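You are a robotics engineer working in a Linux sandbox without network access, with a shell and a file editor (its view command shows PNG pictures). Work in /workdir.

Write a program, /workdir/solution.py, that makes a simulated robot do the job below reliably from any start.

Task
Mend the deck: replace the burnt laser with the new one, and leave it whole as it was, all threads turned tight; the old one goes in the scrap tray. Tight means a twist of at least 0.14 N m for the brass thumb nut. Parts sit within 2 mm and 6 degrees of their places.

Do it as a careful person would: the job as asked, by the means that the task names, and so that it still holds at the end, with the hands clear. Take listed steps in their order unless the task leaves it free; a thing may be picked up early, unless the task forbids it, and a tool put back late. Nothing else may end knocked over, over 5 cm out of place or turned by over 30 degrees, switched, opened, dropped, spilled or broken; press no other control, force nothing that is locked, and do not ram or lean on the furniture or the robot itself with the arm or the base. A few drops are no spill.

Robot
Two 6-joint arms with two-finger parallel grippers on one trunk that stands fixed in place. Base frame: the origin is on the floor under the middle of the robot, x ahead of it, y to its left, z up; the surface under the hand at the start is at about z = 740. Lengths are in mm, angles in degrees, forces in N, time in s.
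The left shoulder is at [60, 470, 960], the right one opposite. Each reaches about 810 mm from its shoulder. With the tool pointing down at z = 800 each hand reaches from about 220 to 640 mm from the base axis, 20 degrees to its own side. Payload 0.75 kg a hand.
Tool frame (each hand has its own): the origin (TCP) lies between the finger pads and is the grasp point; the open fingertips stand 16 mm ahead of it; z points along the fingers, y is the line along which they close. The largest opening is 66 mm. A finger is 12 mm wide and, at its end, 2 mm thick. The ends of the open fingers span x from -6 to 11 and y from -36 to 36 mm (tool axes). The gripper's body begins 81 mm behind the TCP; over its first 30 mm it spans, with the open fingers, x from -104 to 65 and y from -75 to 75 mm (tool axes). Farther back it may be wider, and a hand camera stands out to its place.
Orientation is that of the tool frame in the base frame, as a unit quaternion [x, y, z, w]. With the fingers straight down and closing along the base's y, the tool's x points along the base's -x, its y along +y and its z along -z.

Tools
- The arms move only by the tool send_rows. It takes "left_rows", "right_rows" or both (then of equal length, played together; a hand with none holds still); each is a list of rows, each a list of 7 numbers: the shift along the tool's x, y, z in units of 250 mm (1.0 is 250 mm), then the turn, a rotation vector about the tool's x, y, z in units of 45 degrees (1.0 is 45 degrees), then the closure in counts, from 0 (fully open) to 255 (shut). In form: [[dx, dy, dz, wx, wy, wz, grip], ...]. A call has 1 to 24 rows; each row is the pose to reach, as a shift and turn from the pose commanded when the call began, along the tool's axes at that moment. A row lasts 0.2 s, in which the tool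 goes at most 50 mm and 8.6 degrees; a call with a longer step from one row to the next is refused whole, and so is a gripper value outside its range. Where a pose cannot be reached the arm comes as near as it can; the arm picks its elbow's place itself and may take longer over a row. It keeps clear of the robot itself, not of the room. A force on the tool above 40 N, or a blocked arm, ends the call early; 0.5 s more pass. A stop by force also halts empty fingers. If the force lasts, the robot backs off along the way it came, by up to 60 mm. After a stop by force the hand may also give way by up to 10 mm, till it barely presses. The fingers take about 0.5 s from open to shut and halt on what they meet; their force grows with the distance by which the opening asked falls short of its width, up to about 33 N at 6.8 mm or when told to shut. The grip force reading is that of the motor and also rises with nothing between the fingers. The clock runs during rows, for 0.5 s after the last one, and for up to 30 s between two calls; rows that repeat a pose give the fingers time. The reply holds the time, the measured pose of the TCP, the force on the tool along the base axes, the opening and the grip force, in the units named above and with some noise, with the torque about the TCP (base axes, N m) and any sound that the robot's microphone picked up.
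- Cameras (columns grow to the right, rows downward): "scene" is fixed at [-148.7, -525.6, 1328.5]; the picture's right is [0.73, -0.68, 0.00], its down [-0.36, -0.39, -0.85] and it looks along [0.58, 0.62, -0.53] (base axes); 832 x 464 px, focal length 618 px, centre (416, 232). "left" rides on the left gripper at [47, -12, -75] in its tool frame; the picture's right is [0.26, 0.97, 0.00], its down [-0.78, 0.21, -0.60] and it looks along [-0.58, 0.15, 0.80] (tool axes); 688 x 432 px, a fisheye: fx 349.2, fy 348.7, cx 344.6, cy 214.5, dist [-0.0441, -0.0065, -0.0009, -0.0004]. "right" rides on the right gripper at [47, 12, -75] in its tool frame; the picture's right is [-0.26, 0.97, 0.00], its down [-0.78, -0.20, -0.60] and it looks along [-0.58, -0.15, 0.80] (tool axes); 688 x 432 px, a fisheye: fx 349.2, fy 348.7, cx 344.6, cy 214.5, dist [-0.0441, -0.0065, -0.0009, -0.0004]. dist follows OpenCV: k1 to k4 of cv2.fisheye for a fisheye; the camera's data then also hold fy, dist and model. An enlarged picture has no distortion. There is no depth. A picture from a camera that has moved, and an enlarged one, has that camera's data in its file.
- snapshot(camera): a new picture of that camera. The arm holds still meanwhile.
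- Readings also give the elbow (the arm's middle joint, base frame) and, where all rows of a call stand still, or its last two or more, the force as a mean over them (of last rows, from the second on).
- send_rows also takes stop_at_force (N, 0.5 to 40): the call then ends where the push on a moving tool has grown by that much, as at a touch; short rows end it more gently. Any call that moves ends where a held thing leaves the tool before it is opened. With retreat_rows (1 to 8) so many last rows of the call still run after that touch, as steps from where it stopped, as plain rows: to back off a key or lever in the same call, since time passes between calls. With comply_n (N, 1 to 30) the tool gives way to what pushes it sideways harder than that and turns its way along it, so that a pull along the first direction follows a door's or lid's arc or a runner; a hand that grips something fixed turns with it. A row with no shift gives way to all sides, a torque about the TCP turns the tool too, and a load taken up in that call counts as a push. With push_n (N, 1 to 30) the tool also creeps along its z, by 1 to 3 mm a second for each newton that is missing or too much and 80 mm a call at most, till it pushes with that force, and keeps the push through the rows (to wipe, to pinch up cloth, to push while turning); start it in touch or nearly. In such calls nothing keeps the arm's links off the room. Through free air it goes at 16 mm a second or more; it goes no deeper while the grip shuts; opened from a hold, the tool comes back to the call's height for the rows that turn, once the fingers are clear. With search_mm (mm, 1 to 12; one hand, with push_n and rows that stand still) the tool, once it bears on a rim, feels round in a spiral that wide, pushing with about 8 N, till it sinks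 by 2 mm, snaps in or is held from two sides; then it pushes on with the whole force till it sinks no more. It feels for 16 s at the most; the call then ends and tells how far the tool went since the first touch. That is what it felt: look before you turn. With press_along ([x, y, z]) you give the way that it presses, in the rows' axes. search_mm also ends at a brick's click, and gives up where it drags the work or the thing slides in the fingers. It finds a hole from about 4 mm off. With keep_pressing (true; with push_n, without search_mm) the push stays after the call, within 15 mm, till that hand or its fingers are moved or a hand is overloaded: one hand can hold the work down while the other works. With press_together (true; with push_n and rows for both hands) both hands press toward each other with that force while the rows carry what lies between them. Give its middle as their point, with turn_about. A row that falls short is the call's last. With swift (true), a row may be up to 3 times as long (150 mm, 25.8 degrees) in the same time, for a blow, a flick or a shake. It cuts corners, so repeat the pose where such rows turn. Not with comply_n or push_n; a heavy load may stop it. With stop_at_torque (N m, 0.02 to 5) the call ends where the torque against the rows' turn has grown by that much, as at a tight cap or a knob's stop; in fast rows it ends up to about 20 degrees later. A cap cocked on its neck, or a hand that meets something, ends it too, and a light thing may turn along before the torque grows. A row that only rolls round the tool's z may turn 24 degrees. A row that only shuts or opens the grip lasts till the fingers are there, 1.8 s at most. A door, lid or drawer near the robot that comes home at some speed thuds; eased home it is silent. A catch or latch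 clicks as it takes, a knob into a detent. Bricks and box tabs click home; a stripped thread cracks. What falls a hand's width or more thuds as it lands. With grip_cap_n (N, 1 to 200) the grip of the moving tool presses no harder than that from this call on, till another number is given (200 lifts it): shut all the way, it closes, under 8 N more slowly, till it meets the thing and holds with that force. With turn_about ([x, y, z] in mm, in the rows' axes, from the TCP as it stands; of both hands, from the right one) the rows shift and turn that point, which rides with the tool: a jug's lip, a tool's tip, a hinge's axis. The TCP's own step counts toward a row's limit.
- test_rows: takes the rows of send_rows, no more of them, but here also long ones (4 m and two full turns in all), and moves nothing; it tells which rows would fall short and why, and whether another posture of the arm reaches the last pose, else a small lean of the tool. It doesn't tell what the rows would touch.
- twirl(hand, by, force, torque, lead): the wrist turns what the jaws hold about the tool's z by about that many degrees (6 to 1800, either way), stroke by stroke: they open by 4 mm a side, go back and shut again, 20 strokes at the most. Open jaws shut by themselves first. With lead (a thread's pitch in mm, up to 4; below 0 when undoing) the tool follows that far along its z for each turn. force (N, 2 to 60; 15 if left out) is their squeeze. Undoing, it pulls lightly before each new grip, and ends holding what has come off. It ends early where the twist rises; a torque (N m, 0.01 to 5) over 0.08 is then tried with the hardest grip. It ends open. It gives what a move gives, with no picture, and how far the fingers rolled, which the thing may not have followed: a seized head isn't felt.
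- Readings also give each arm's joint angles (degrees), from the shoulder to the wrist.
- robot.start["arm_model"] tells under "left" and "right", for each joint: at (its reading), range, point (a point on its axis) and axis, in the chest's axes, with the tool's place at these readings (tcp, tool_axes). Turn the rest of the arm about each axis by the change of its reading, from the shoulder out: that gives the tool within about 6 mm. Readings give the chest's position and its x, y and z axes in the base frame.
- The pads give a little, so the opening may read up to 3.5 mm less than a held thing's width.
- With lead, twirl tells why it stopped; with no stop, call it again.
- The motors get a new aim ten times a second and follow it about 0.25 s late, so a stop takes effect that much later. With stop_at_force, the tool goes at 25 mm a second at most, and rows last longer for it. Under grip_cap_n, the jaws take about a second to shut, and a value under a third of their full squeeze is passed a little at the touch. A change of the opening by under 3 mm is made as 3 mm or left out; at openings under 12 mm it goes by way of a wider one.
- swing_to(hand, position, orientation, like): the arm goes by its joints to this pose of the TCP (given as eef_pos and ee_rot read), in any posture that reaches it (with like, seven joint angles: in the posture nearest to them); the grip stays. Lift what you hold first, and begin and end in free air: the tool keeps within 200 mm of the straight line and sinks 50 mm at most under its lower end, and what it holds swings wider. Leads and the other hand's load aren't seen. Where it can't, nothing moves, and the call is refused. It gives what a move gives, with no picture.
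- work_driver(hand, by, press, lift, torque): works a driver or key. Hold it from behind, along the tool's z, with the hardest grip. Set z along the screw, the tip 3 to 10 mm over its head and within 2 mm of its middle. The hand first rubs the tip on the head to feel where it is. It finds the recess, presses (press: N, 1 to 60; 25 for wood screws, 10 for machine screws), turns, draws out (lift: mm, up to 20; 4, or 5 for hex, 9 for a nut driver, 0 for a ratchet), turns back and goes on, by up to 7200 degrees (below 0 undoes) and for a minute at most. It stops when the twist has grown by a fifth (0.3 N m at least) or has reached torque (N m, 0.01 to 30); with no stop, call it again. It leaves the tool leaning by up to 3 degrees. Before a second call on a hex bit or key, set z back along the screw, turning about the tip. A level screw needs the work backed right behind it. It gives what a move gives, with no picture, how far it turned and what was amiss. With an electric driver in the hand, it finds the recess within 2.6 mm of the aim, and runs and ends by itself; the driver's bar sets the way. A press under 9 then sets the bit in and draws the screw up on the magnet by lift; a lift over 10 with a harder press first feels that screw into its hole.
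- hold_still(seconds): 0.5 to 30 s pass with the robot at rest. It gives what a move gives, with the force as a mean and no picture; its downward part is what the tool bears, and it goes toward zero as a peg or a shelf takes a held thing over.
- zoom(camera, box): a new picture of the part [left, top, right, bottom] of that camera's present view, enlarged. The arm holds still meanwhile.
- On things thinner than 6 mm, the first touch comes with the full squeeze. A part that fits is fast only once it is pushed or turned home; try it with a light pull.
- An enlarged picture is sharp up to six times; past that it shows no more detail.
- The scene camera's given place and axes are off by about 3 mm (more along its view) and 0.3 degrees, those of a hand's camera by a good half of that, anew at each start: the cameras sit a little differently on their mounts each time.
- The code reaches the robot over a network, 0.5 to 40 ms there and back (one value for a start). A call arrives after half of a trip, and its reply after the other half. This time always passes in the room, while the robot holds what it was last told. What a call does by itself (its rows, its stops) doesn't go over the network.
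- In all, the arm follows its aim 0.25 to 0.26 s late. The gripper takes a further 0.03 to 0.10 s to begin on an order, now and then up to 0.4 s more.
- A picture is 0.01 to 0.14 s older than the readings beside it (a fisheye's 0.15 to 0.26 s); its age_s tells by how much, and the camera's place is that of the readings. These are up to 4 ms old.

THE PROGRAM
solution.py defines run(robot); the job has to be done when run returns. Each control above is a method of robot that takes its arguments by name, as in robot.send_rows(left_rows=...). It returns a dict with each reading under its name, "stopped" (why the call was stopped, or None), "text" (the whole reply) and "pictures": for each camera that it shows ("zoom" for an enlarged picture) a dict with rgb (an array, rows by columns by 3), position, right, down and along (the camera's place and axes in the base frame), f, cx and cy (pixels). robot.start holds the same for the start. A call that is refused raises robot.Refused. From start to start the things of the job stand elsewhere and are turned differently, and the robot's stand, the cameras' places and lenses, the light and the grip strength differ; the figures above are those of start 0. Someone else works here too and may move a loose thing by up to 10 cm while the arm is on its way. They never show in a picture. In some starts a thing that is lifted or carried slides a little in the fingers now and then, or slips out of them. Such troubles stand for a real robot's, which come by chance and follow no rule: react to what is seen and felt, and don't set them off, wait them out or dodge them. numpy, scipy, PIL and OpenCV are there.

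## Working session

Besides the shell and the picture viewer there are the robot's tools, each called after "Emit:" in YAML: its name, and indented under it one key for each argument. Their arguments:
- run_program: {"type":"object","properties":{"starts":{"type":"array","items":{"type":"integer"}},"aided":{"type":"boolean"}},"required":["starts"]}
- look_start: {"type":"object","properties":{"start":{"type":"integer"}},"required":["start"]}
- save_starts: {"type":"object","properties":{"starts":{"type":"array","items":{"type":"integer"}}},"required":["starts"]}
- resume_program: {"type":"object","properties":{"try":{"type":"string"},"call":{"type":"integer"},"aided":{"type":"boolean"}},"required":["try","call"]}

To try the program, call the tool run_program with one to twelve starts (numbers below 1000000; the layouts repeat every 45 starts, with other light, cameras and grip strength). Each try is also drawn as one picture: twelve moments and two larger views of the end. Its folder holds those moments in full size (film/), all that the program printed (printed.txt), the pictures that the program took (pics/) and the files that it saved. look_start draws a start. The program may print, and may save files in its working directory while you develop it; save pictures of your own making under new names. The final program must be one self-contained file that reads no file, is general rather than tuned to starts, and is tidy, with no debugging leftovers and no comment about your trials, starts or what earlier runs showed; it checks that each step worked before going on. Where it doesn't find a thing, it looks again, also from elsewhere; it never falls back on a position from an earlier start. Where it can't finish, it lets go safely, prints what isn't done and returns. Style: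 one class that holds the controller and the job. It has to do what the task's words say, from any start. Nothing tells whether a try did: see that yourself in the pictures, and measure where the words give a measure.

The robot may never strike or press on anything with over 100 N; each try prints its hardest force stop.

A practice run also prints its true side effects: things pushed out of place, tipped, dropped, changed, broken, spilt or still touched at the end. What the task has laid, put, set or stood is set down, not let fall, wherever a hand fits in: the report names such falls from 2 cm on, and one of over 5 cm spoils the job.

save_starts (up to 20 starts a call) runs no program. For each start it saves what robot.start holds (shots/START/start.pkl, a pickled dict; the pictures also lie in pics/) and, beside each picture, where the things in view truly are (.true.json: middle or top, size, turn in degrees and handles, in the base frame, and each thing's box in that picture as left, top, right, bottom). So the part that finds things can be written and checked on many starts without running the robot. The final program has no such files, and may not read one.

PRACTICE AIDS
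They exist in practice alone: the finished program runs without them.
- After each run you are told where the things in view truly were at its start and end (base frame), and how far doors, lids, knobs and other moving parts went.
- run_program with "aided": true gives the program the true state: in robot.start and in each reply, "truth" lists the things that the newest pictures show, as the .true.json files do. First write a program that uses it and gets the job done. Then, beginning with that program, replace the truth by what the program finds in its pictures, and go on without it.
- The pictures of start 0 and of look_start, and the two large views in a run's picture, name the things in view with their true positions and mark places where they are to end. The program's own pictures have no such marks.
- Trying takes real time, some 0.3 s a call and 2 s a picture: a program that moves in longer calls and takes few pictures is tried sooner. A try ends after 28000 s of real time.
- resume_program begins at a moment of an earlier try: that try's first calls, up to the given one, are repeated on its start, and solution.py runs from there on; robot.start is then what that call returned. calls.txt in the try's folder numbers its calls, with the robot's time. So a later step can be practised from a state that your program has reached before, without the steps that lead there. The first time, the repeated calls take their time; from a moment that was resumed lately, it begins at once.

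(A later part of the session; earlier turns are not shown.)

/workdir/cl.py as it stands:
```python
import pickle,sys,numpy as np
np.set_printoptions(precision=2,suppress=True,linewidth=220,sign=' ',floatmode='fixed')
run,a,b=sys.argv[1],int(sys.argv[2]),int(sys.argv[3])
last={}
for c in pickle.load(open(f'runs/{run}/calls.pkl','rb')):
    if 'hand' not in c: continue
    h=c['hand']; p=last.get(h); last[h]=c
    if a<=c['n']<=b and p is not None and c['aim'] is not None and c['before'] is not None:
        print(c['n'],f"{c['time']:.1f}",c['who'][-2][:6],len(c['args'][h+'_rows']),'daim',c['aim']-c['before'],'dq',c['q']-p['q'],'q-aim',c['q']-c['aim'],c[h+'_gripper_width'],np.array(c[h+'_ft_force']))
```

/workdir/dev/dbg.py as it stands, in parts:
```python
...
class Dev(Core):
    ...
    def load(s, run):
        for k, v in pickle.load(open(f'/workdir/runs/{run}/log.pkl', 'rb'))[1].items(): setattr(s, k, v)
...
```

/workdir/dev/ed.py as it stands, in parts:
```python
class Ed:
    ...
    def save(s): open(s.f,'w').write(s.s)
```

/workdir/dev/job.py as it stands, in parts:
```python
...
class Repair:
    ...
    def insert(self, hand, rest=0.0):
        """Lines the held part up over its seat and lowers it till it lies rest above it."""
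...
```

```bash
cd /workdir && for a in "55 388 397" "64 423 432" "63 40 48" "65 165 173" "59 455 470" "63 308 320"; do set -- $a; echo "== $a"; python3 cl.py 030_start$1 $2 $3; done
```

```text
== 55 388 397
390 482.4 glide 6 daim [  0.25  10.53   2.84  -0.53 -10.95   0.42] dq [  0.16   8.61   3.24  -0.24 -11.33   0.15] q-aim [-0.11  0.06 -0.16  0.22  0.31 -0.32] 45.0 [ 2.30  2.90  5.60]
393 485.4 glide 7 daim [ 0.13  2.09 -0.02 -0.19 -3.56  0.25] dq [-0.03  3.30  0.25 -0.02 -3.65  0.15] q-aim [-0.27  1.27  0.11  0.39  0.21 -0.42] 45.0 [ 1.70  1.00 -4.50]
394 486.2 settle 1 daim [-0.05  1.43 -0.03  0.29  0.10 -0.38] dq [ 0.09  0.33 -0.10 -0.13  0.13 -0.05] q-aim [-0.13  0.17  0.04 -0.03  0.24 -0.09] 45.0 [-2.20 -2.50  3.20]
395 486.9 settle 1 daim [ 0.09  0.17 -0.10  0.00  0.13  0.36] dq [ 0.21  0.10  0.01 -0.00 -0.11  0.21] q-aim [-0.01  0.10  0.15 -0.03 -0.00 -0.24] 45.0 [ 0.90 -1.00  4.80]
396 487.6 settle 1 daim [-0.21  0.11  0.00  0.00  0.00 -0.19] dq [-0.03  0.32  0.03 -0.12  0.01  0.06] q-aim [ 0.16  0.30  0.18 -0.15  0.01  0.01] 45.0 [-5.30 -4.50  2.90]
397 488.4 settle 1 daim [-0.02 -2.73  0.00 -0.05  0.00  0.35] dq [-0.10 -1.02  0.08  0.39 -0.00  0.00] q-aim [ 0.08  2.01  0.25  0.29  0.01 -0.34] 45.0 [ 0.90  2.40 -8.50]
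== 64 423 432
425 489.1 glide 6 daim [  0.49  10.24   2.52  -0.05 -10.29   0.59] dq [  0.23   7.90   3.34  -0.05 -10.84   0.71] q-aim [-0.06  0.03  0.11 -0.14 -0.14  0.32] 33.3 [ 2.80  2.50  5.20]
428 491.9 glide 6 daim [-0.39  1.01 -0.74 -0.05 -2.40 -0.37] dq [-0.35  2.51 -0.29  0.18 -2.12 -0.71] q-aim [-0.02  1.53  0.56  0.10  0.14 -0.01] 33.3 [-3.60 -2.00 -2.90]
429 492.8 settle 1 daim [ 0.19  1.51  0.14  0.00  0.05 -0.01] dq [ 0.08  0.18 -0.18 -0.00  0.00  0.08] q-aim [-0.12  0.21  0.24  0.10  0.10  0.08] 33.3 [-4.40 -3.40  3.60]
430 493.5 settle 1 daim [-0.07  0.16  0.00  0.00  0.74  0.00] dq [-0.02  0.06  0.06 -0.20 -0.01  0.15] q-aim [-0.07  0.11  0.31 -0.11 -0.65  0.23] 33.3 [ 0.40  0.30  3.40]
431 494.2 settle 1 daim [ 0.13  0.27  0.00 -0.01  0.02  0.11] dq [-0.07  0.35 -0.03  0.30  0.48 -0.30] q-aim [-0.27  0.19  0.28  0.20 -0.20 -0.19] 33.3 [-3.60 -2.90  3.40]
432 494.9 settle 1 daim [-0.04 -2.91  0.00  0.10 -0.12 -0.19] dq [ 0.10 -0.99  0.03 -0.04 -0.07 -0.13] q-aim [-0.12  2.11  0.31  0.06 -0.15 -0.13] 33.3 [ 5.10  4.70 -6.90]
== 63 40 48
41 52.7 glide 2 daim [ 0.00  3.68  0.60  0.30 -1.56 -0.12] dq [-0.06  1.09  1.46  0.42 -2.19 -0.32] q-aim [ 0.09 -0.06  0.40 -0.01 -0.07  0.05] 33.1 [ 1.30  0.20  4.60]
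44 55.4 glide 5 daim [ 0.00  0.22  0.76 -0.47 -2.44  0.01] dq [-0.06  1.77  0.29 -0.38 -2.08 -0.05] q-aim [ 0.03  1.49 -0.07  0.07  0.29 -0.01] 33.1 [ 3.60  4.20 -1.80]
45 56.1 settle 1 daim [ 0.19  1.44 -0.21  0.00  0.19  0.40] dq [ 0.01  0.00  0.30 -0.15 -0.19  0.09] q-aim [-0.16  0.06  0.44 -0.07 -0.08 -0.32] 33.1 [ 2.60  2.50  3.60]
46 56.8 settle 1 daim [ 0.12  0.16  0.00  0.00 -0.72  0.24] dq [ 0.07  0.31  0.18 -0.00 -0.49  0.55] q-aim [-0.20  0.21  0.61 -0.07  0.14 -0.01] 33.1 [-2.80 -4.00  3.40]
47 57.6 settle 1 daim [-0.06 -3.11  0.15  0.00  0.06 -0.43] dq [ 0.09 -0.92 -0.13 -0.07  0.01 -0.35] q-aim [-0.06  2.40  0.33 -0.15  0.10  0.08] 33.1 [ 5.00  4.30 -6.50]
48 58.3 settle 1 daim [ 0.03  2.86  0.00 -0.05  0.01  0.00] dq [ 0.02  0.19  0.12 -0.01 -0.08 -0.05] q-aim [-0.06 -0.27  0.45 -0.11  0.01  0.02] 33.1 [ 0.00 -0.40  3.70]
== 65 165 173
166 235.8 glide 2 daim [ 0.02  1.67  1.71 -0.30 -3.11 -0.72] dq [ 0.15  2.17  0.27 -0.56 -2.33 -0.66] q-aim [-0.07  0.37  0.01 -0.10  0.51  0.21] 44.7 [-3.00 -4.40  3.80]
169 238.6 glide 6 daim [ 0.00  0.44  0.98  0.42 -2.61  0.21] dq [ 0.02  1.70  1.00  0.51 -3.00 -0.14] q-aim [-0.06  1.64  0.03 -0.01  0.13 -0.14] 44.7 [ 5.90 10.00 -0.20]
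170 239.3 settle 1 daim [-0.07 -1.13 -0.11  0.00  0.02 -0.09] dq [-0.01 -0.03  0.23  0.00 -0.20 -0.03] q-aim [-0.00  2.73  0.37 -0.01 -0.09 -0.07] 44.7 [ 6.80 10.70 -4.50]
171 240.0 settle 1 daim [-0.01 -0.43  0.00  0.00  0.00 -0.03] dq [ 0.02 -0.29 -0.20 -0.17  0.28  0.03] q-aim [ 0.03  2.87  0.18 -0.18  0.18 -0.02] 44.7 [ 8.70 12.50 -5.20]
172 240.8 settle 1 daim [ 0.12  2.71  0.00 -0.08  0.08  0.00] dq [-0.03 -0.04  0.10  0.11 -0.19 -0.08] q-aim [-0.13  0.12  0.28  0.01 -0.08 -0.10] 44.7 [ 1.50  1.90  4.00]
173 241.5 settle 1 daim [ 0.02  0.26  0.00  0.00  0.00 -0.05] dq [ 0.03  0.46  0.12 -0.02  0.00  0.11] q-aim [-0.12  0.31  0.40 -0.01 -0.08  0.06] 44.7 [-5.00 -6.50  2.40]
== 59 455 470
457 540.2 settle 1 daim [ 0.09  0.22 -0.16  0.00  0.32  0.00] dq [ 0.02  0.04  0.02 -0.05 -0.29  0.04] q-aim [ 0.11  0.57  0.26 -0.07 -0.17  0.09] 20.4 [ 1.70  3.90  3.40]
458 541.0 settle 1 daim [ 0.03  0.14  0.00  0.00  0.27  0.00] dq [-0.03  0.12 -0.00  0.07  0.22 -0.05] q-aim [ 0.05  0.55  0.26 -0.00 -0.23  0.04] 20.4 [-0.10  1.60  3.30]
459 541.7 settle 1 daim [ 0.00 -0.89  0.00  0.00 -0.24  0.00] dq [ 0.03  0.07 -0.13 -0.09  0.20  0.04] q-aim [ 0.08  1.51  0.13 -0.10  0.21  0.08] 20.4 [ -8.90 -13.30  -1.30]
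460 542.4 settle 1 daim [ 0.00  0.00 -0.01  0.00  0.06  0.00] dq [-0.04  0.01 -0.04  0.12  0.01 -0.07] q-aim [ 0.04  1.52  0.10  0.02  0.15  0.01] 20.4 [ -7.60 -11.10  -1.10]
461 543.2 settle 1 daim [ 0.00  0.00 -0.04  0.00  0.01  0.00] dq [-0.00 -0.10  0.18  0.00 -0.07  0.09] q-aim [ 0.04  1.42  0.32  0.02  0.07  0.10] 20.4 [ -7.40 -12.40  -1.80]
462 543.9 settle 1 daim [ 0.00 -1.95  0.00  0.00  0.00  0.00] dq [-0.03 -0.20 -0.11 -0.04  0.08 -0.12] q-aim [ 0.00  3.17  0.21 -0.02  0.15 -0.02] 20.4 [ 9.00 10.20 -5.40]
463 544.6 settle 1 daim [ 0.12  2.76  0.00  0.00  0.00  0.00] dq [ 0.01 -0.02 -0.01  0.10 -0.11  0.07] q-aim [-0.11  0.39  0.20  0.07  0.04  0.05] 20.4 [ 0.90  1.30  4.20]
464 545.4 settle 1 daim [-0.10  0.36  0.00  0.00  0.00  0.00] dq [ 0.03  0.93 -0.53 -0.05  0.55  0.04] q-aim [ 0.02  0.96 -0.33  0.02  0.59  0.08] 20.4 [-14.60 -20.90  -0.10]
467 547.4 insert 2 daim [ 0.00  0.23 -0.60  0.00  0.53  0.00] dq [-0.01  0.06 -0.16  0.00  0.10 -0.01] q-aim [ 0.02  0.79  0.11  0.02  0.16  0.07] 20.4 [-12.00 -18.20   0.20]
468 548.4 insert 2 daim [ 0.00  0.22 -0.03  0.00  0.01  0.00] dq [ 0.01  0.02 -0.04  0.00  0.02  0.00] q-aim [ 0.02  0.59  0.10  0.03  0.17  0.08] 20.4 [-5.40 -6.80  3.00]
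469 549.5 glide 3 daim [-0.33 -3.30  2.47  0.79 -2.46 -0.45] dq [-0.21 -1.24  2.35  0.58 -2.30 -0.34] q-aim [ 0.14  2.65 -0.02 -0.18  0.33  0.19] 20.4 [ 12.80  19.30   0.00]
== 63 308 320
308 382.3 glide 10 daim [-0.06  2.86  2.82 -0.48 -6.34  0.02] dq [ 0.03  4.12  1.72 -0.30 -5.37 -0.44] q-aim [ 0.13  1.27  0.20  0.08  0.21  0.11] 31.0 [ 0.80  1.30  0.20]
312 384.2 settle 1 daim [-0.07  1.39  0.00  0.00 -1.06  0.01] dq [-0.07  0.46  0.00  0.01 -0.92 -0.09] q-aim [ 0.14  0.34  0.21  0.09  0.35  0.02] 31.0 [-3.40 -5.40  3.90]
313 384.9 settle 1 daim [ 0.06 -2.41  0.00  0.00 -0.07  0.35] dq [ 0.07 -0.38  0.30 -0.29 -0.50  0.71] q-aim [ 0.15  2.37  0.51 -0.20 -0.07  0.38] 31.0 [11.50 10.10 -5.80]
317 387.0 insert 2 daim [ 0.07  2.71  0.04 -0.10 -0.01  0.26] dq [ 0.08  0.28  0.02  0.00  0.15  0.08] q-aim [ 0.16 -0.06  0.49 -0.10  0.09  0.20] 31.0 [-4.00 -3.90  2.60]
318 387.9 insert 2 daim [ 0.08  0.22  0.03  0.00  0.01  0.08] dq [-0.00  0.21  0.02  0.00 -0.11 -0.01] q-aim [ 0.08 -0.08  0.48 -0.09 -0.03  0.11] 31.0 [ 0.50 -0.50  4.80]
319 389.5 glide 5 daim [-0.30  0.78 -0.48  0.56 -0.78 -0.79] dq [-0.18  0.31 -0.09  0.29 -0.55 -0.67] q-aim [ 0.20 -0.55  0.87 -0.36  0.19  0.24] 31.0 [-5.30 -6.40  8.00]
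```

```bash
cd /workdir && cat > /tmp/pl.py <<'EOF'
import pickle,sys,glob,numpy as np
sys.path.insert(0,'/workdir/dev')
np.set_printoptions(precision=2,suppress=True,linewidth=220)
rows=[]
for d in sorted(glob.glob('runs/030_*')+glob.glob('runs/026_*')):
    last={}
    for c in pickle.load(open(d+'/calls.pkl','rb')):
        if 'hand' not in c: continue
        h=c['hand']; p=last.get(h); last[h]=c
        if p is None or c['aim'] is None or c['before'] is None: continue
        q=c['q']; dq=q-p['q']; da=c['aim']-c['before']
        re=np.hypot(300,60)*np.sin(np.radians(q[1])+np.arctan2(60,300)); rw=re+300*np.sin(np.radians(q[1]+q[2]))
        rows.append((int(d.split('start')[1]),h=='left',re,rw,q[1],q[2],len(c['args'][h+'_rows']),c['who'][-2]=='settle',c['who'][-2]=='glide',*dq,*da,*(q-c['aim'])))
R=np.array(rows); np.save('/tmp/R.npy',R)
dq,da,e=R[:,9:15],R[:,15:21],R[:,21:27]
for j in (1,2):
  for name,sel in (('up settle',(dq[:,j]<-.15)&(da[:,j]<0)&(R[:,7]>0)),('down settle',(dq[:,j]>.15)&(da[:,j]>0)&(R[:,7]>0)),('up glide',(dq[:,j]<-.5)&(da[:,j]<0)&(R[:,8]>0)),('down glide',(dq[:,j]>.5)&(da[:,j]>0)&(R[:,8]>0))):
    print(j,name)
    for lo in range(200,600,50):
        s=sel&(R[:,3]>=lo)&(R[:,3]<lo+50)
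        if s.sum()>3: print('   ',lo,s.sum(),np.percentile(e[s,j],[10,50,90]))
print('per start/hand ratio')
sel=(dq[:,1]<-.15)&(da[:,1]<0)&(R[:,7]>0)
for st in np.unique(R[:,0]):
    print(int(st),[ (np.round(np.median(e[s,1]/R[s,3]*500),2),np.round(np.std(e[s,1]/R[s,3]*500),2),s.sum()) for h in (0,1) for s in [sel&(R[:,0]==st)&(R[:,1]==h)] if s.sum()])
EOF
python3 /tmp/pl.py | sed 's/np.float64//g; s/np.int64//g'
```

```text
1 up settle
    350 7 [2.15 2.26 2.46]
    400 23 [2.33 2.49 2.8 ]
    450 149 [2.41 2.65 2.84]
    500 188 [2.66 2.88 3.07]
    550 134 [2.69 2.93 3.2 ]
1 down settle
    300 18 [-0.12  0.02  0.28]
    350 33 [-0.03  0.11  0.25]
    400 32 [0.03 0.21 0.38]
    450 129 [0.01 0.25 0.45]
    500 104 [0.17 0.33 0.58]
    550 47 [0.19 0.42 0.71]
1 up glide
    250 139 [1.26 1.55 1.96]
    300 98 [1.7  2.01 2.36]
    350 179 [1.97 2.2  2.48]
    400 143 [2.25 2.46 2.62]
    450 298 [2.37 2.63 2.86]
    500 251 [2.55 2.83 3.08]
    550 127 [2.67 2.99 3.34]
1 down glide
    250 12 [-0.35 -0.07  1.09]
    300 88 [-0.34 -0.06  1.26]
    350 122 [-0.18  0.09  1.37]
    400 112 [-0.22  0.14  1.49]
    450 303 [-0.12  0.25  1.64]
    500 360 [-0.14  0.25  1.63]
    550 150 [-0.17  0.44  1.75]
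2 up settle
    550 22 [-0.51 -0.07  1.49]
2 down settle
    450 27 [-0.33  0.3   0.83]
    500 41 [-0.43  0.42  0.69]
    550 58 [0.36 0.6  1.02]
2 up glide
    250 10 [0.34 0.57 0.79]
    300 59 [0.54 0.84 1.17]
    350 77 [0.38 0.72 1.  ]
    400 74 [0.36 0.76 1.05]
    450 254 [0.45 0.8  1.31]
    500 332 [0.44 0.92 1.62]
    550 176 [0.05 0.86 1.55]
2 down glide
    250 128 [-0.31 -0.05  0.72]
    300 72 [-0.58 -0.12  0.13]
    350 125 [-0.61 -0.17  0.13]
    400 99 [-0.55 -0.11  0.24]
    450 190 [-0.37 -0.06  0.31]
    500 186 [-0.41 -0.01  0.33]
    550 103 [-0.6  -0.02  0.58]
per start/hand ratio
47 [((2.82), (0.07), (17)), ((2.79), (0.06), (9))]
48 [((2.73), (0.18), (15)), ((2.77), (0.14), (5))]
49 [((2.57), (0.18), (6)), ((2.45), (0.28), (18))]
50 [((2.48), (0.15), (11)), ((2.93), (0.1), (13))]
52 [((2.63), (0.12), (21)), ((2.79), (0.13), (23))]
53 [((2.7), (0.2), (29)), ((2.49), (0.04), (2))]
54 [((2.8), (0.14), (13)), ((2.59), (0.15), (7))]
55 [((2.69), (0.14), (16)), ((2.68), (0.14), (13))]
56 [((2.69), (0.16), (12)), ((2.64), (0.13), (10))]
57 [((2.72), (0.14), (13)), ((2.56), (0.1), (7))]
58 [((2.85), (0.17), (27))]
59 [((2.82), (0.16), (9)), ((2.8), (0.09), (17))]
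60 [((2.64), (0.19), (30)), ((2.77), (0.0), (1))]
61 [((2.83), (0.14), (19))]
62 [((2.73), (0.09), (3)), ((2.67), (0.1), (5))]
63 [((2.73), (0.25), (23))]
64 [((2.72), (0.21), (27))]
65 [((2.72), (0.11), (13)), ((2.71), (0.08), (8))]
67 [((2.65), (0.19), (37)), ((2.67), (0.0), (1))]
81 [((2.8), (0.23), (22))]
```

```bash
cd /workdir && sed -n 1,75p runs/030_start67/trace.txt | grep -v "settle\|clasp right\|see right" | cut -c1-170; sed -n 1,72p runs/030_start62/trace.txt | grep -v "settle\|clasp right\|see right" | cut -c1-170 | tail -32
```

```text
   0.0 #0 ===== survey
   0.0 #0 find deck 0.64 [528.34 -97.77 748.  ] -0.18
   8.0 #6 calibrate left 0.85 [-1.17  1.15  0.39]
  11.4 #9 deck left 115 0.69 [-10.58  14.79  -6.43] [ 1.94  0.45 -0.08]
  11.4 #9     est [524.51 -94.38] -0.15 true ([515.0, -90.0], 0.0) [ 0.35  1.24 -2.   -0.9  -1.22  0.31]
  15.5 #12 scan scrap tray 1286 0.68 [541.48 118.78 747.35] 179.72
  15.5 #12 scan new laser 3394 0.63 [ 525.15 -274.49  746.17] 0.71
  25.9 #16 calibrate right 0.73 [ 2.1  -0.02 -0.42]
  29.2 #19 deck right 115 0.72 [-1.51  3.88 -1.84] [-2.45 -1.63  3.42]
  29.2 #19     est [526.19 -92.41] -0.09 true ([515.0, -90.0], 0.0) [-2.01  0.53 -0.69  2.94 -0.29  1.12]
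  33.8 #22 leaflet 120.81
  33.8 #22 ===== draw_near
  33.8 #22 shift [-60 -55   0] 646.35 564.98
  37.4 #25 deck right 8 0.68 [-0.97 -1.52 -1.32] [ 0.35 -0.28  0.06]
  37.4 #25     est [543.59 -78.3 ] 0.18 true ([515.0, -90.0], 0.0) [ -1.89   6.82 -12.96   2.84   6.11   1.01]
  39.5 #28 deck right 8 0.21 [ 3.64 -0.1  -2.44] [-0.39 -0.99 -0.08]
  39.5 #29 deck right 115 0.59 [-18.1  -14.55  -3.51] [ 0.05 -0.21 -0.13]
  39.5 #29     est [526.83 -91.8 ] 0.02 true ([515.0, -90.0], 0.0) [ -1.93   6.26 -12.42   2.93   6.33   1.02]
  44.4 #31 clasp bridge 33.3
  54.7 #37 deck right 8 0.67 [0.21 3.08 5.23] [-0.08  0.07 -0.56]
  54.7 #37     est [ 471.33 -140.27] -0.76 true ([437.0, -158.0], -1.0) [ -1.99   6.71 -12.16   2.96   5.53   0.9 ]
  54.7 #37 ===== take_off right nut
  56.8 #40 deck right 8 0.67 [ 4.27 -0.36  2.19] [ 0.02  0.13 -0.16]
  56.8 #40     est [ 473.4  -140.93] -0.11 true ([437.0, -158.0], -1.0) [ -1.89   6.59 -11.5    2.87   4.89   0.22]
  58.9 #43 deck right 8 0.68 [-0.49 -0.36 -1.28] [ 0.05  0.19 -0.  ]
  58.9 #43     est [ 474.39 -141.28] 0.04 true ([437.0, -158.0], -1.0) [ -1.9    6.6  -11.81   2.7    5.05   0.12]
 138.9 #94 deck right 8 0.71 [-0.97 -0.41  0.2 ] [-0.36  0.18  0.17]
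 138.9 #94     est [ 475.96 -141.  ] 0.16 true ([437.0, -158.0], -1.0) [ -2.05   6.66 -11.78   2.94   4.62  -0.09]
 138.9 #94 nut height 18.7
 140.9 #98 spot right nut [ 462. -263.] 0.24 17.86
 144.6 #101 put right nut [-1.1   0.4   3.29  0.02  0.06  0.06]
 147.9 #105 ===== take_off left nut
 157.9 #110 deck right 8 0.63 [-12.31  -5.72  -5.78] [ 0.44 -0.33  0.08]
 157.9 #110     est [ 469.78 -148.52] 2.87 true ([437.0, -158.0], -1.0) [ -2.27   7.88 -15.13   2.81   7.29  -2.92]
 160.2 #113 deck right 8 0.65 [4.7  6.12 0.11] [-0.02 -0.19  0.14]
 160.2 #113     est [ 469.58 -148.46] 2.88 true ([437.0, -158.0], -1.0) [ -2.49   6.02 -11.53   2.95   5.68  -3.05]
 164.8 #118 !!!!! recover [('new laser', [514.0, -268.0, 756.0], -85.0, 0), ('clamp bridge', [437.0, -158.0, 798.0], -91.0, 0), ('laser clip', [437.0, -194.0, 781.0], -91
 167.5 #123 deck right 8 0.66 [-1.08 -1.41  0.17] [-0.08 -0.09 -0.1 ]
 167.5 #123     est [ 468.96 -149.01] 2.98 true ([437.0, -158.0], -1.0) [ -2.49   6.25 -11.96   3.07   5.89  -3.29]
 169.4 #126 deck right 8 0.65 [0.46 0.73 0.09] [-0.06 -0.06  0.02]
 169.4 #126     est [ 468.67 -148.85] 2.94 true ([437.0, -158.0], -1.0) [ -2.53   6.02 -11.51   3.16   5.68  -3.28]
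 177.1 #135 see left nut 0.64 [ 1.1   0.3  -0.73] [ 0.03 -0.02 -0.  ]
 179.9 #138 clasp left nut 20.8
 189.3 #143 see left nut 0.65 [-0.12 -0.18 -0.66] [ 0.03  0.01 -0.  ]
 190.5 #144 clasp left nut 20.5
 199.7 #149 see left nut 0.64 [-0.46 -0.53 -0.76] [ 0.05  0.   -0.  ]
  33.7 #22 ===== draw_near
  33.7 #22 shift [-60   0   0] 598.11 558.79
  42.3 #25 deck right 8 0.78 [-1.2  -0.17 -1.09] [-0.24 -0.46  0.05]
  42.3 #25     est [467.57 -38.81] 0.46 true ([465.0, -40.0], 0.0) [-0.9  -0.48  0.95  2.65 -1.22  1.59]
  44.4 #28 deck right 8 0.78 [-0.24  0.07 -0.11] [ 0.06 -0.07 -0.03]
  44.4 #28     est [467.24 -39.17] 0.53 true ([465.0, -40.0], 0.0) [-0.93 -0.44  0.85  2.66 -1.06  1.46]
  50.7 #34 clasp bridge 33.1
  57.8 #39 deck right 8 0.78 [ 2.01  0.54 -0.68] [-0.13 -0.05 -0.28]
  57.8 #39     est [419.2  -42.34] -1.27 true ([418.0, -43.0], -2.0) [-0.85 -0.67  1.16  2.77 -1.2   1.46]
  57.8 #39 ===== take_off right nut
  60.0 #42 deck right 8 0.77 [-1.07 -0.54 -0.2 ] [ 0.09  0.01 -0.08]
  60.0 #42     est [419.01 -42.14] -1.51 true ([418.0, -43.0], -2.0) [-0.81 -0.44  0.68  2.7  -0.89  1.69]
  62.1 #45 deck right 8 0.76 [-0.22 -0.05  0.21] [ 0.02  0.11 -0.03]
  62.1 #45     est [419.04 -42.26] -1.52 true ([418.0, -43.0], -2.0) [-0.78 -0.45  0.73  2.6  -0.99  1.73]
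 145.1 #100 deck right 8 0.77 [0.01 0.24 0.07] [-0.06  0.09 -0.09]
 145.1 #100     est [418.76 -42.2 ] -1.51 true ([418.0, -43.0], -2.0) [-0.8  -0.54  0.93  2.57 -1.2   1.63]
 145.1 #100 nut height 19.7
 147.1 #104 spot right nut [ 417. -164.] -1.26 17.92
 150.8 #107 put right nut [-2.14  0.79 -2.26 -0.12  0.12 -0.08]
 154.3 #111 ===== take_off left nut
 168.4 #117 deck left 8 0.79 [ 0.13  0.88 -0.98] [0.02 0.1  0.19]
 168.4 #117     est [419.92 -41.38] -1.46 true ([420.0, -41.0], -1.0) [ 1.14  0.58 -0.83 -2.12  1.98 -1.19]
 170.2 #120 deck left 8 0.78 [-0.41 -0.33  0.04] [-0.03 -0.01 -0.13]
 170.2 #120     est [420.04 -41.2 ] -1.44 true ([420.0, -41.0], -1.0) [ 1.19  0.58 -0.83 -2.11  2.01 -1.28]
 176.2 #125 see left nut 0.7 [-0.51 -0.28  0.31] [-0.   -0.06  0.  ]
 178.1 #127 clasp left nut 20.7
 187.5 #132 see left nut 0.69 [-0.2   0.15  0.14] [-0.   -0.06 -0.  ]
 193.2 #139 clasp left nut 20.7
 202.7 #144 see left nut 0.06 [-1.92 -0.24  0.42] [0. 0. 0.]
 202.7 #144 !!!!! recover [('new laser', [463.0, -290.0, 756.0], 44.0, 0), ('clamp bridge', [402.0, -36.0, 798.0], -84.0, 0), ('laser clip', [407.0, -72.0, 781.0], -84.0,
 209.1 #149 deck left 8 0.34 [ 3.56  6.8  -0.34] [-0.32  0.18  6.85]
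 209.1 #150 deck left 115 0.8 [-15.55   4.67   0.27] [-0.15 -0.14  7.  ]
```

```bash
cd /workdir && python3 cl.py 030_start62 126 144; cat dev/lab2.py | head -60
```

```text
126 177.0 settle 1 daim [-0.13  0.00  0.00  0.00  0.96 -0.47] dq [-0.09 -0.10  0.22 -0.02  0.54  0.43] q-aim [ 0.14  1.93  0.53  0.07 -0.60  0.04] 35.9 [  9.40 -10.80  -2.40]
127 178.1 jaws 2 daim [ 0.05  1.93  0.07  0.00 -0.42  0.00] dq [-0.00  0.09 -0.13  0.03  0.20  0.10] q-aim [ 0.09  0.09  0.33  0.10  0.02  0.15] 20.7 [ 7.20 -7.30 10.70]
128 181.8 unscre 15 daim [   0.00    0.00    0.00    0.00    0.00 -335.53] dq [   0.05    0.05   -0.13    0.02    0.24 -335.25] q-aim [ 0.13  0.14  0.19  0.12  0.26  0.43] 20.7 [-12.90  15.20   5.20]
129 182.9 jaws 2 daim [ 0.04 -0.97  0.00  0.02  0.17  0.34] dq [ 0.03  0.06 -0.10 -0.11  0.00 -0.20] q-aim [ 0.12  1.17  0.09 -0.01  0.10 -0.11] 35.9 [-0.70  0.50  0.80]
130 186.5 wind_b 15 daim [   0.00    0.00    0.00    0.00    0.00  335.66] dq [ -0.11  -0.00   0.57   0.11  -0.27 335.15] q-aim [ 0.01  1.17  0.67  0.10 -0.18 -0.62] 35.9 [-2.10  4.50  0.30]
133 188.3 settle 1 daim [ 0.09 -2.20  0.12  0.00  0.00 -0.08] dq [-0.07 -0.54 -0.07  0.01 -0.06  0.44] q-aim [-0.15  2.82  0.47  0.11 -0.24 -0.10] 35.9 [ 10.80 -14.20  -4.30]
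134 189.1 settle 1 daim [ 0.06  2.71  0.01  0.01 -0.06 -0.06] dq [ 0.03  0.38 -0.53 -0.23  0.28  0.09] q-aim [-0.17  0.49 -0.07 -0.13  0.10  0.05] 35.9 [-1.10  0.10  4.60]
135 189.8 settle 1 daim [ 0.14 -2.98  1.32 -0.03 -1.21  0.00] dq [ 0.12 -0.14  0.91  0.07 -0.86 -0.17] q-aim [-0.19  3.32 -0.48 -0.03  0.45 -0.13] 35.9 [ 17.20 -22.90  -2.60]
136 190.6 settle 1 daim [-0.14 -0.07 -0.58  0.00  0.34  0.27] dq [ 0.02 -0.56  0.20  0.11 -0.25  0.25] q-aim [-0.03  2.83  0.30  0.08 -0.14 -0.15] 35.9 [ 17.60 -23.00  -2.80]
137 191.3 settle 1 daim [-0.24  2.64  0.00  0.00  0.50 -0.11] dq [-0.33  0.04 -0.10 -0.02  0.33 -0.21] q-aim [-0.12  0.23  0.20  0.06 -0.32 -0.26] 35.9 [ 3.30 -3.80  4.50]
138 192.1 settle 1 daim [ 0.29  0.36  0.00  0.00 -0.15 -0.21] dq [ 0.09  0.58  0.13  0.09  0.02 -0.19] q-aim [-0.32  0.46  0.33  0.15 -0.15 -0.24] 35.9 [-5.80  6.00  2.70]
139 193.2 jaws 2 daim [-0.22  0.32  0.00  0.05  0.00 -0.19] dq [ 0.08  0.21 -0.36  0.04  0.30 -0.03] q-aim [-0.02  0.35 -0.03  0.14  0.15 -0.07] 20.7 [ 5.90 -6.90  9.70]
140 196.9 unscre 15 daim [   0.00    0.00    0.00    0.00    0.00 -335.63] dq [   0.09    0.05   -0.07   -0.05    0.84 -335.08] q-aim [ 0.07  0.40 -0.10  0.09  1.00  0.47] 20.3 [-5.30  8.20  9.40]
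141 198.0 jaws 2 daim [ 0.12 -0.77 -0.21  0.00  0.88  0.38] dq [-0.01 -0.01  0.04  0.00 -0.03 -0.11] q-aim [-0.06  1.16  0.14  0.09  0.09 -0.01] 36.3 [ 2.50 -3.50  1.20]
142 201.7 wind_b 15 daim [   0.00    0.00    0.00    0.00    0.00  335.62] dq [  0.47  -0.02   0.01   0.29  -0.13 335.34] q-aim [ 0.41  1.13  0.15  0.38 -0.04 -0.30] 36.3 [-13.50  18.40  -1.40]
import sys,glob,pickle,os
import numpy as np, cv2
from PIL import Image, ImageDraw
sys.path.insert(0,'/workdir/dev')
import job as J
_c={}
def log(run):
    if run not in _c:
        views,marks,final=pickle.load(open(f'/workdir/runs/{run}/log.pkl','rb'))
        fs=sorted(glob.glob(f'/workdir/runs/{run}/pics/*_zoom.png'),key=lambda f:int(os.path.basename(f).split('_')[0]))
        fs=fs[len(fs)-len(views):]
        for v,f in zip(views,fs): v['file']=f
        _c[run]=({v['n']:v for v in views},marks,final)
    return _c[run]
def view(run,n,whole=False):
    v=log(run)[0][n]; rgb=np.array(Image.open(v['file']).convert('RGB'))
    w=J.prepare(dict(v,rgb=rgb),v['pose']); w['whole']=w['hidden']
    if not whole: w['hidden']=np.unpackbits(v['mask'])[:rgb.shape[0]*rgb.shape[1]].reshape(rgb.shape[:2])
    return w
def draw(v,models=()):
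    im=Image.fromarray(v['rgb']).copy(); d=ImageDraw.Draw(im)
    for m,pose,col in models:
        p=np.linalg.inv(v['pose'])@pose; m=J.shown(m,p)
        for x,y in J.project(v,J.apply(p,m[:,:3])): d.ellipse([x-1,y-1,x+1,y+1],fill=col)
    return im
def sheet(ims,cols=4,cell=380,labels=None,out='/workdir/pics/m.png'):
    h=int(cell*.85); W=Image.new('RGB',(cell*cols,h*((len(ims)+cols-1)//cols)))
    for k,i in enumerate(ims):
        s=min(cell/i.width,h/i.height); i=i.resize((int(i.width*s),int(i.height*s)),Image.LANCZOS)
        if labels: ImageDraw.Draw(i).text((3,3),str(labels[k]),fill=(255,255,0))
        W.paste(i,((k%cols)*cell,(k//cols)*h))
    W.save(out)
if __name__=='__main__':
    run,cols,cell=sys.argv[1],int(sys.argv[2]),int(sys.argv[3]); ims=[];ls=[]
    for n in sys.argv[4:]:
        r=run
        if ':' in n: r,n=n.split(':')
        ims.append(Image.open(log(r)[0][int(n)]['file']).convert('RGB')); ls.append(n)
    sheet(ims,cols,cell,ls)
```

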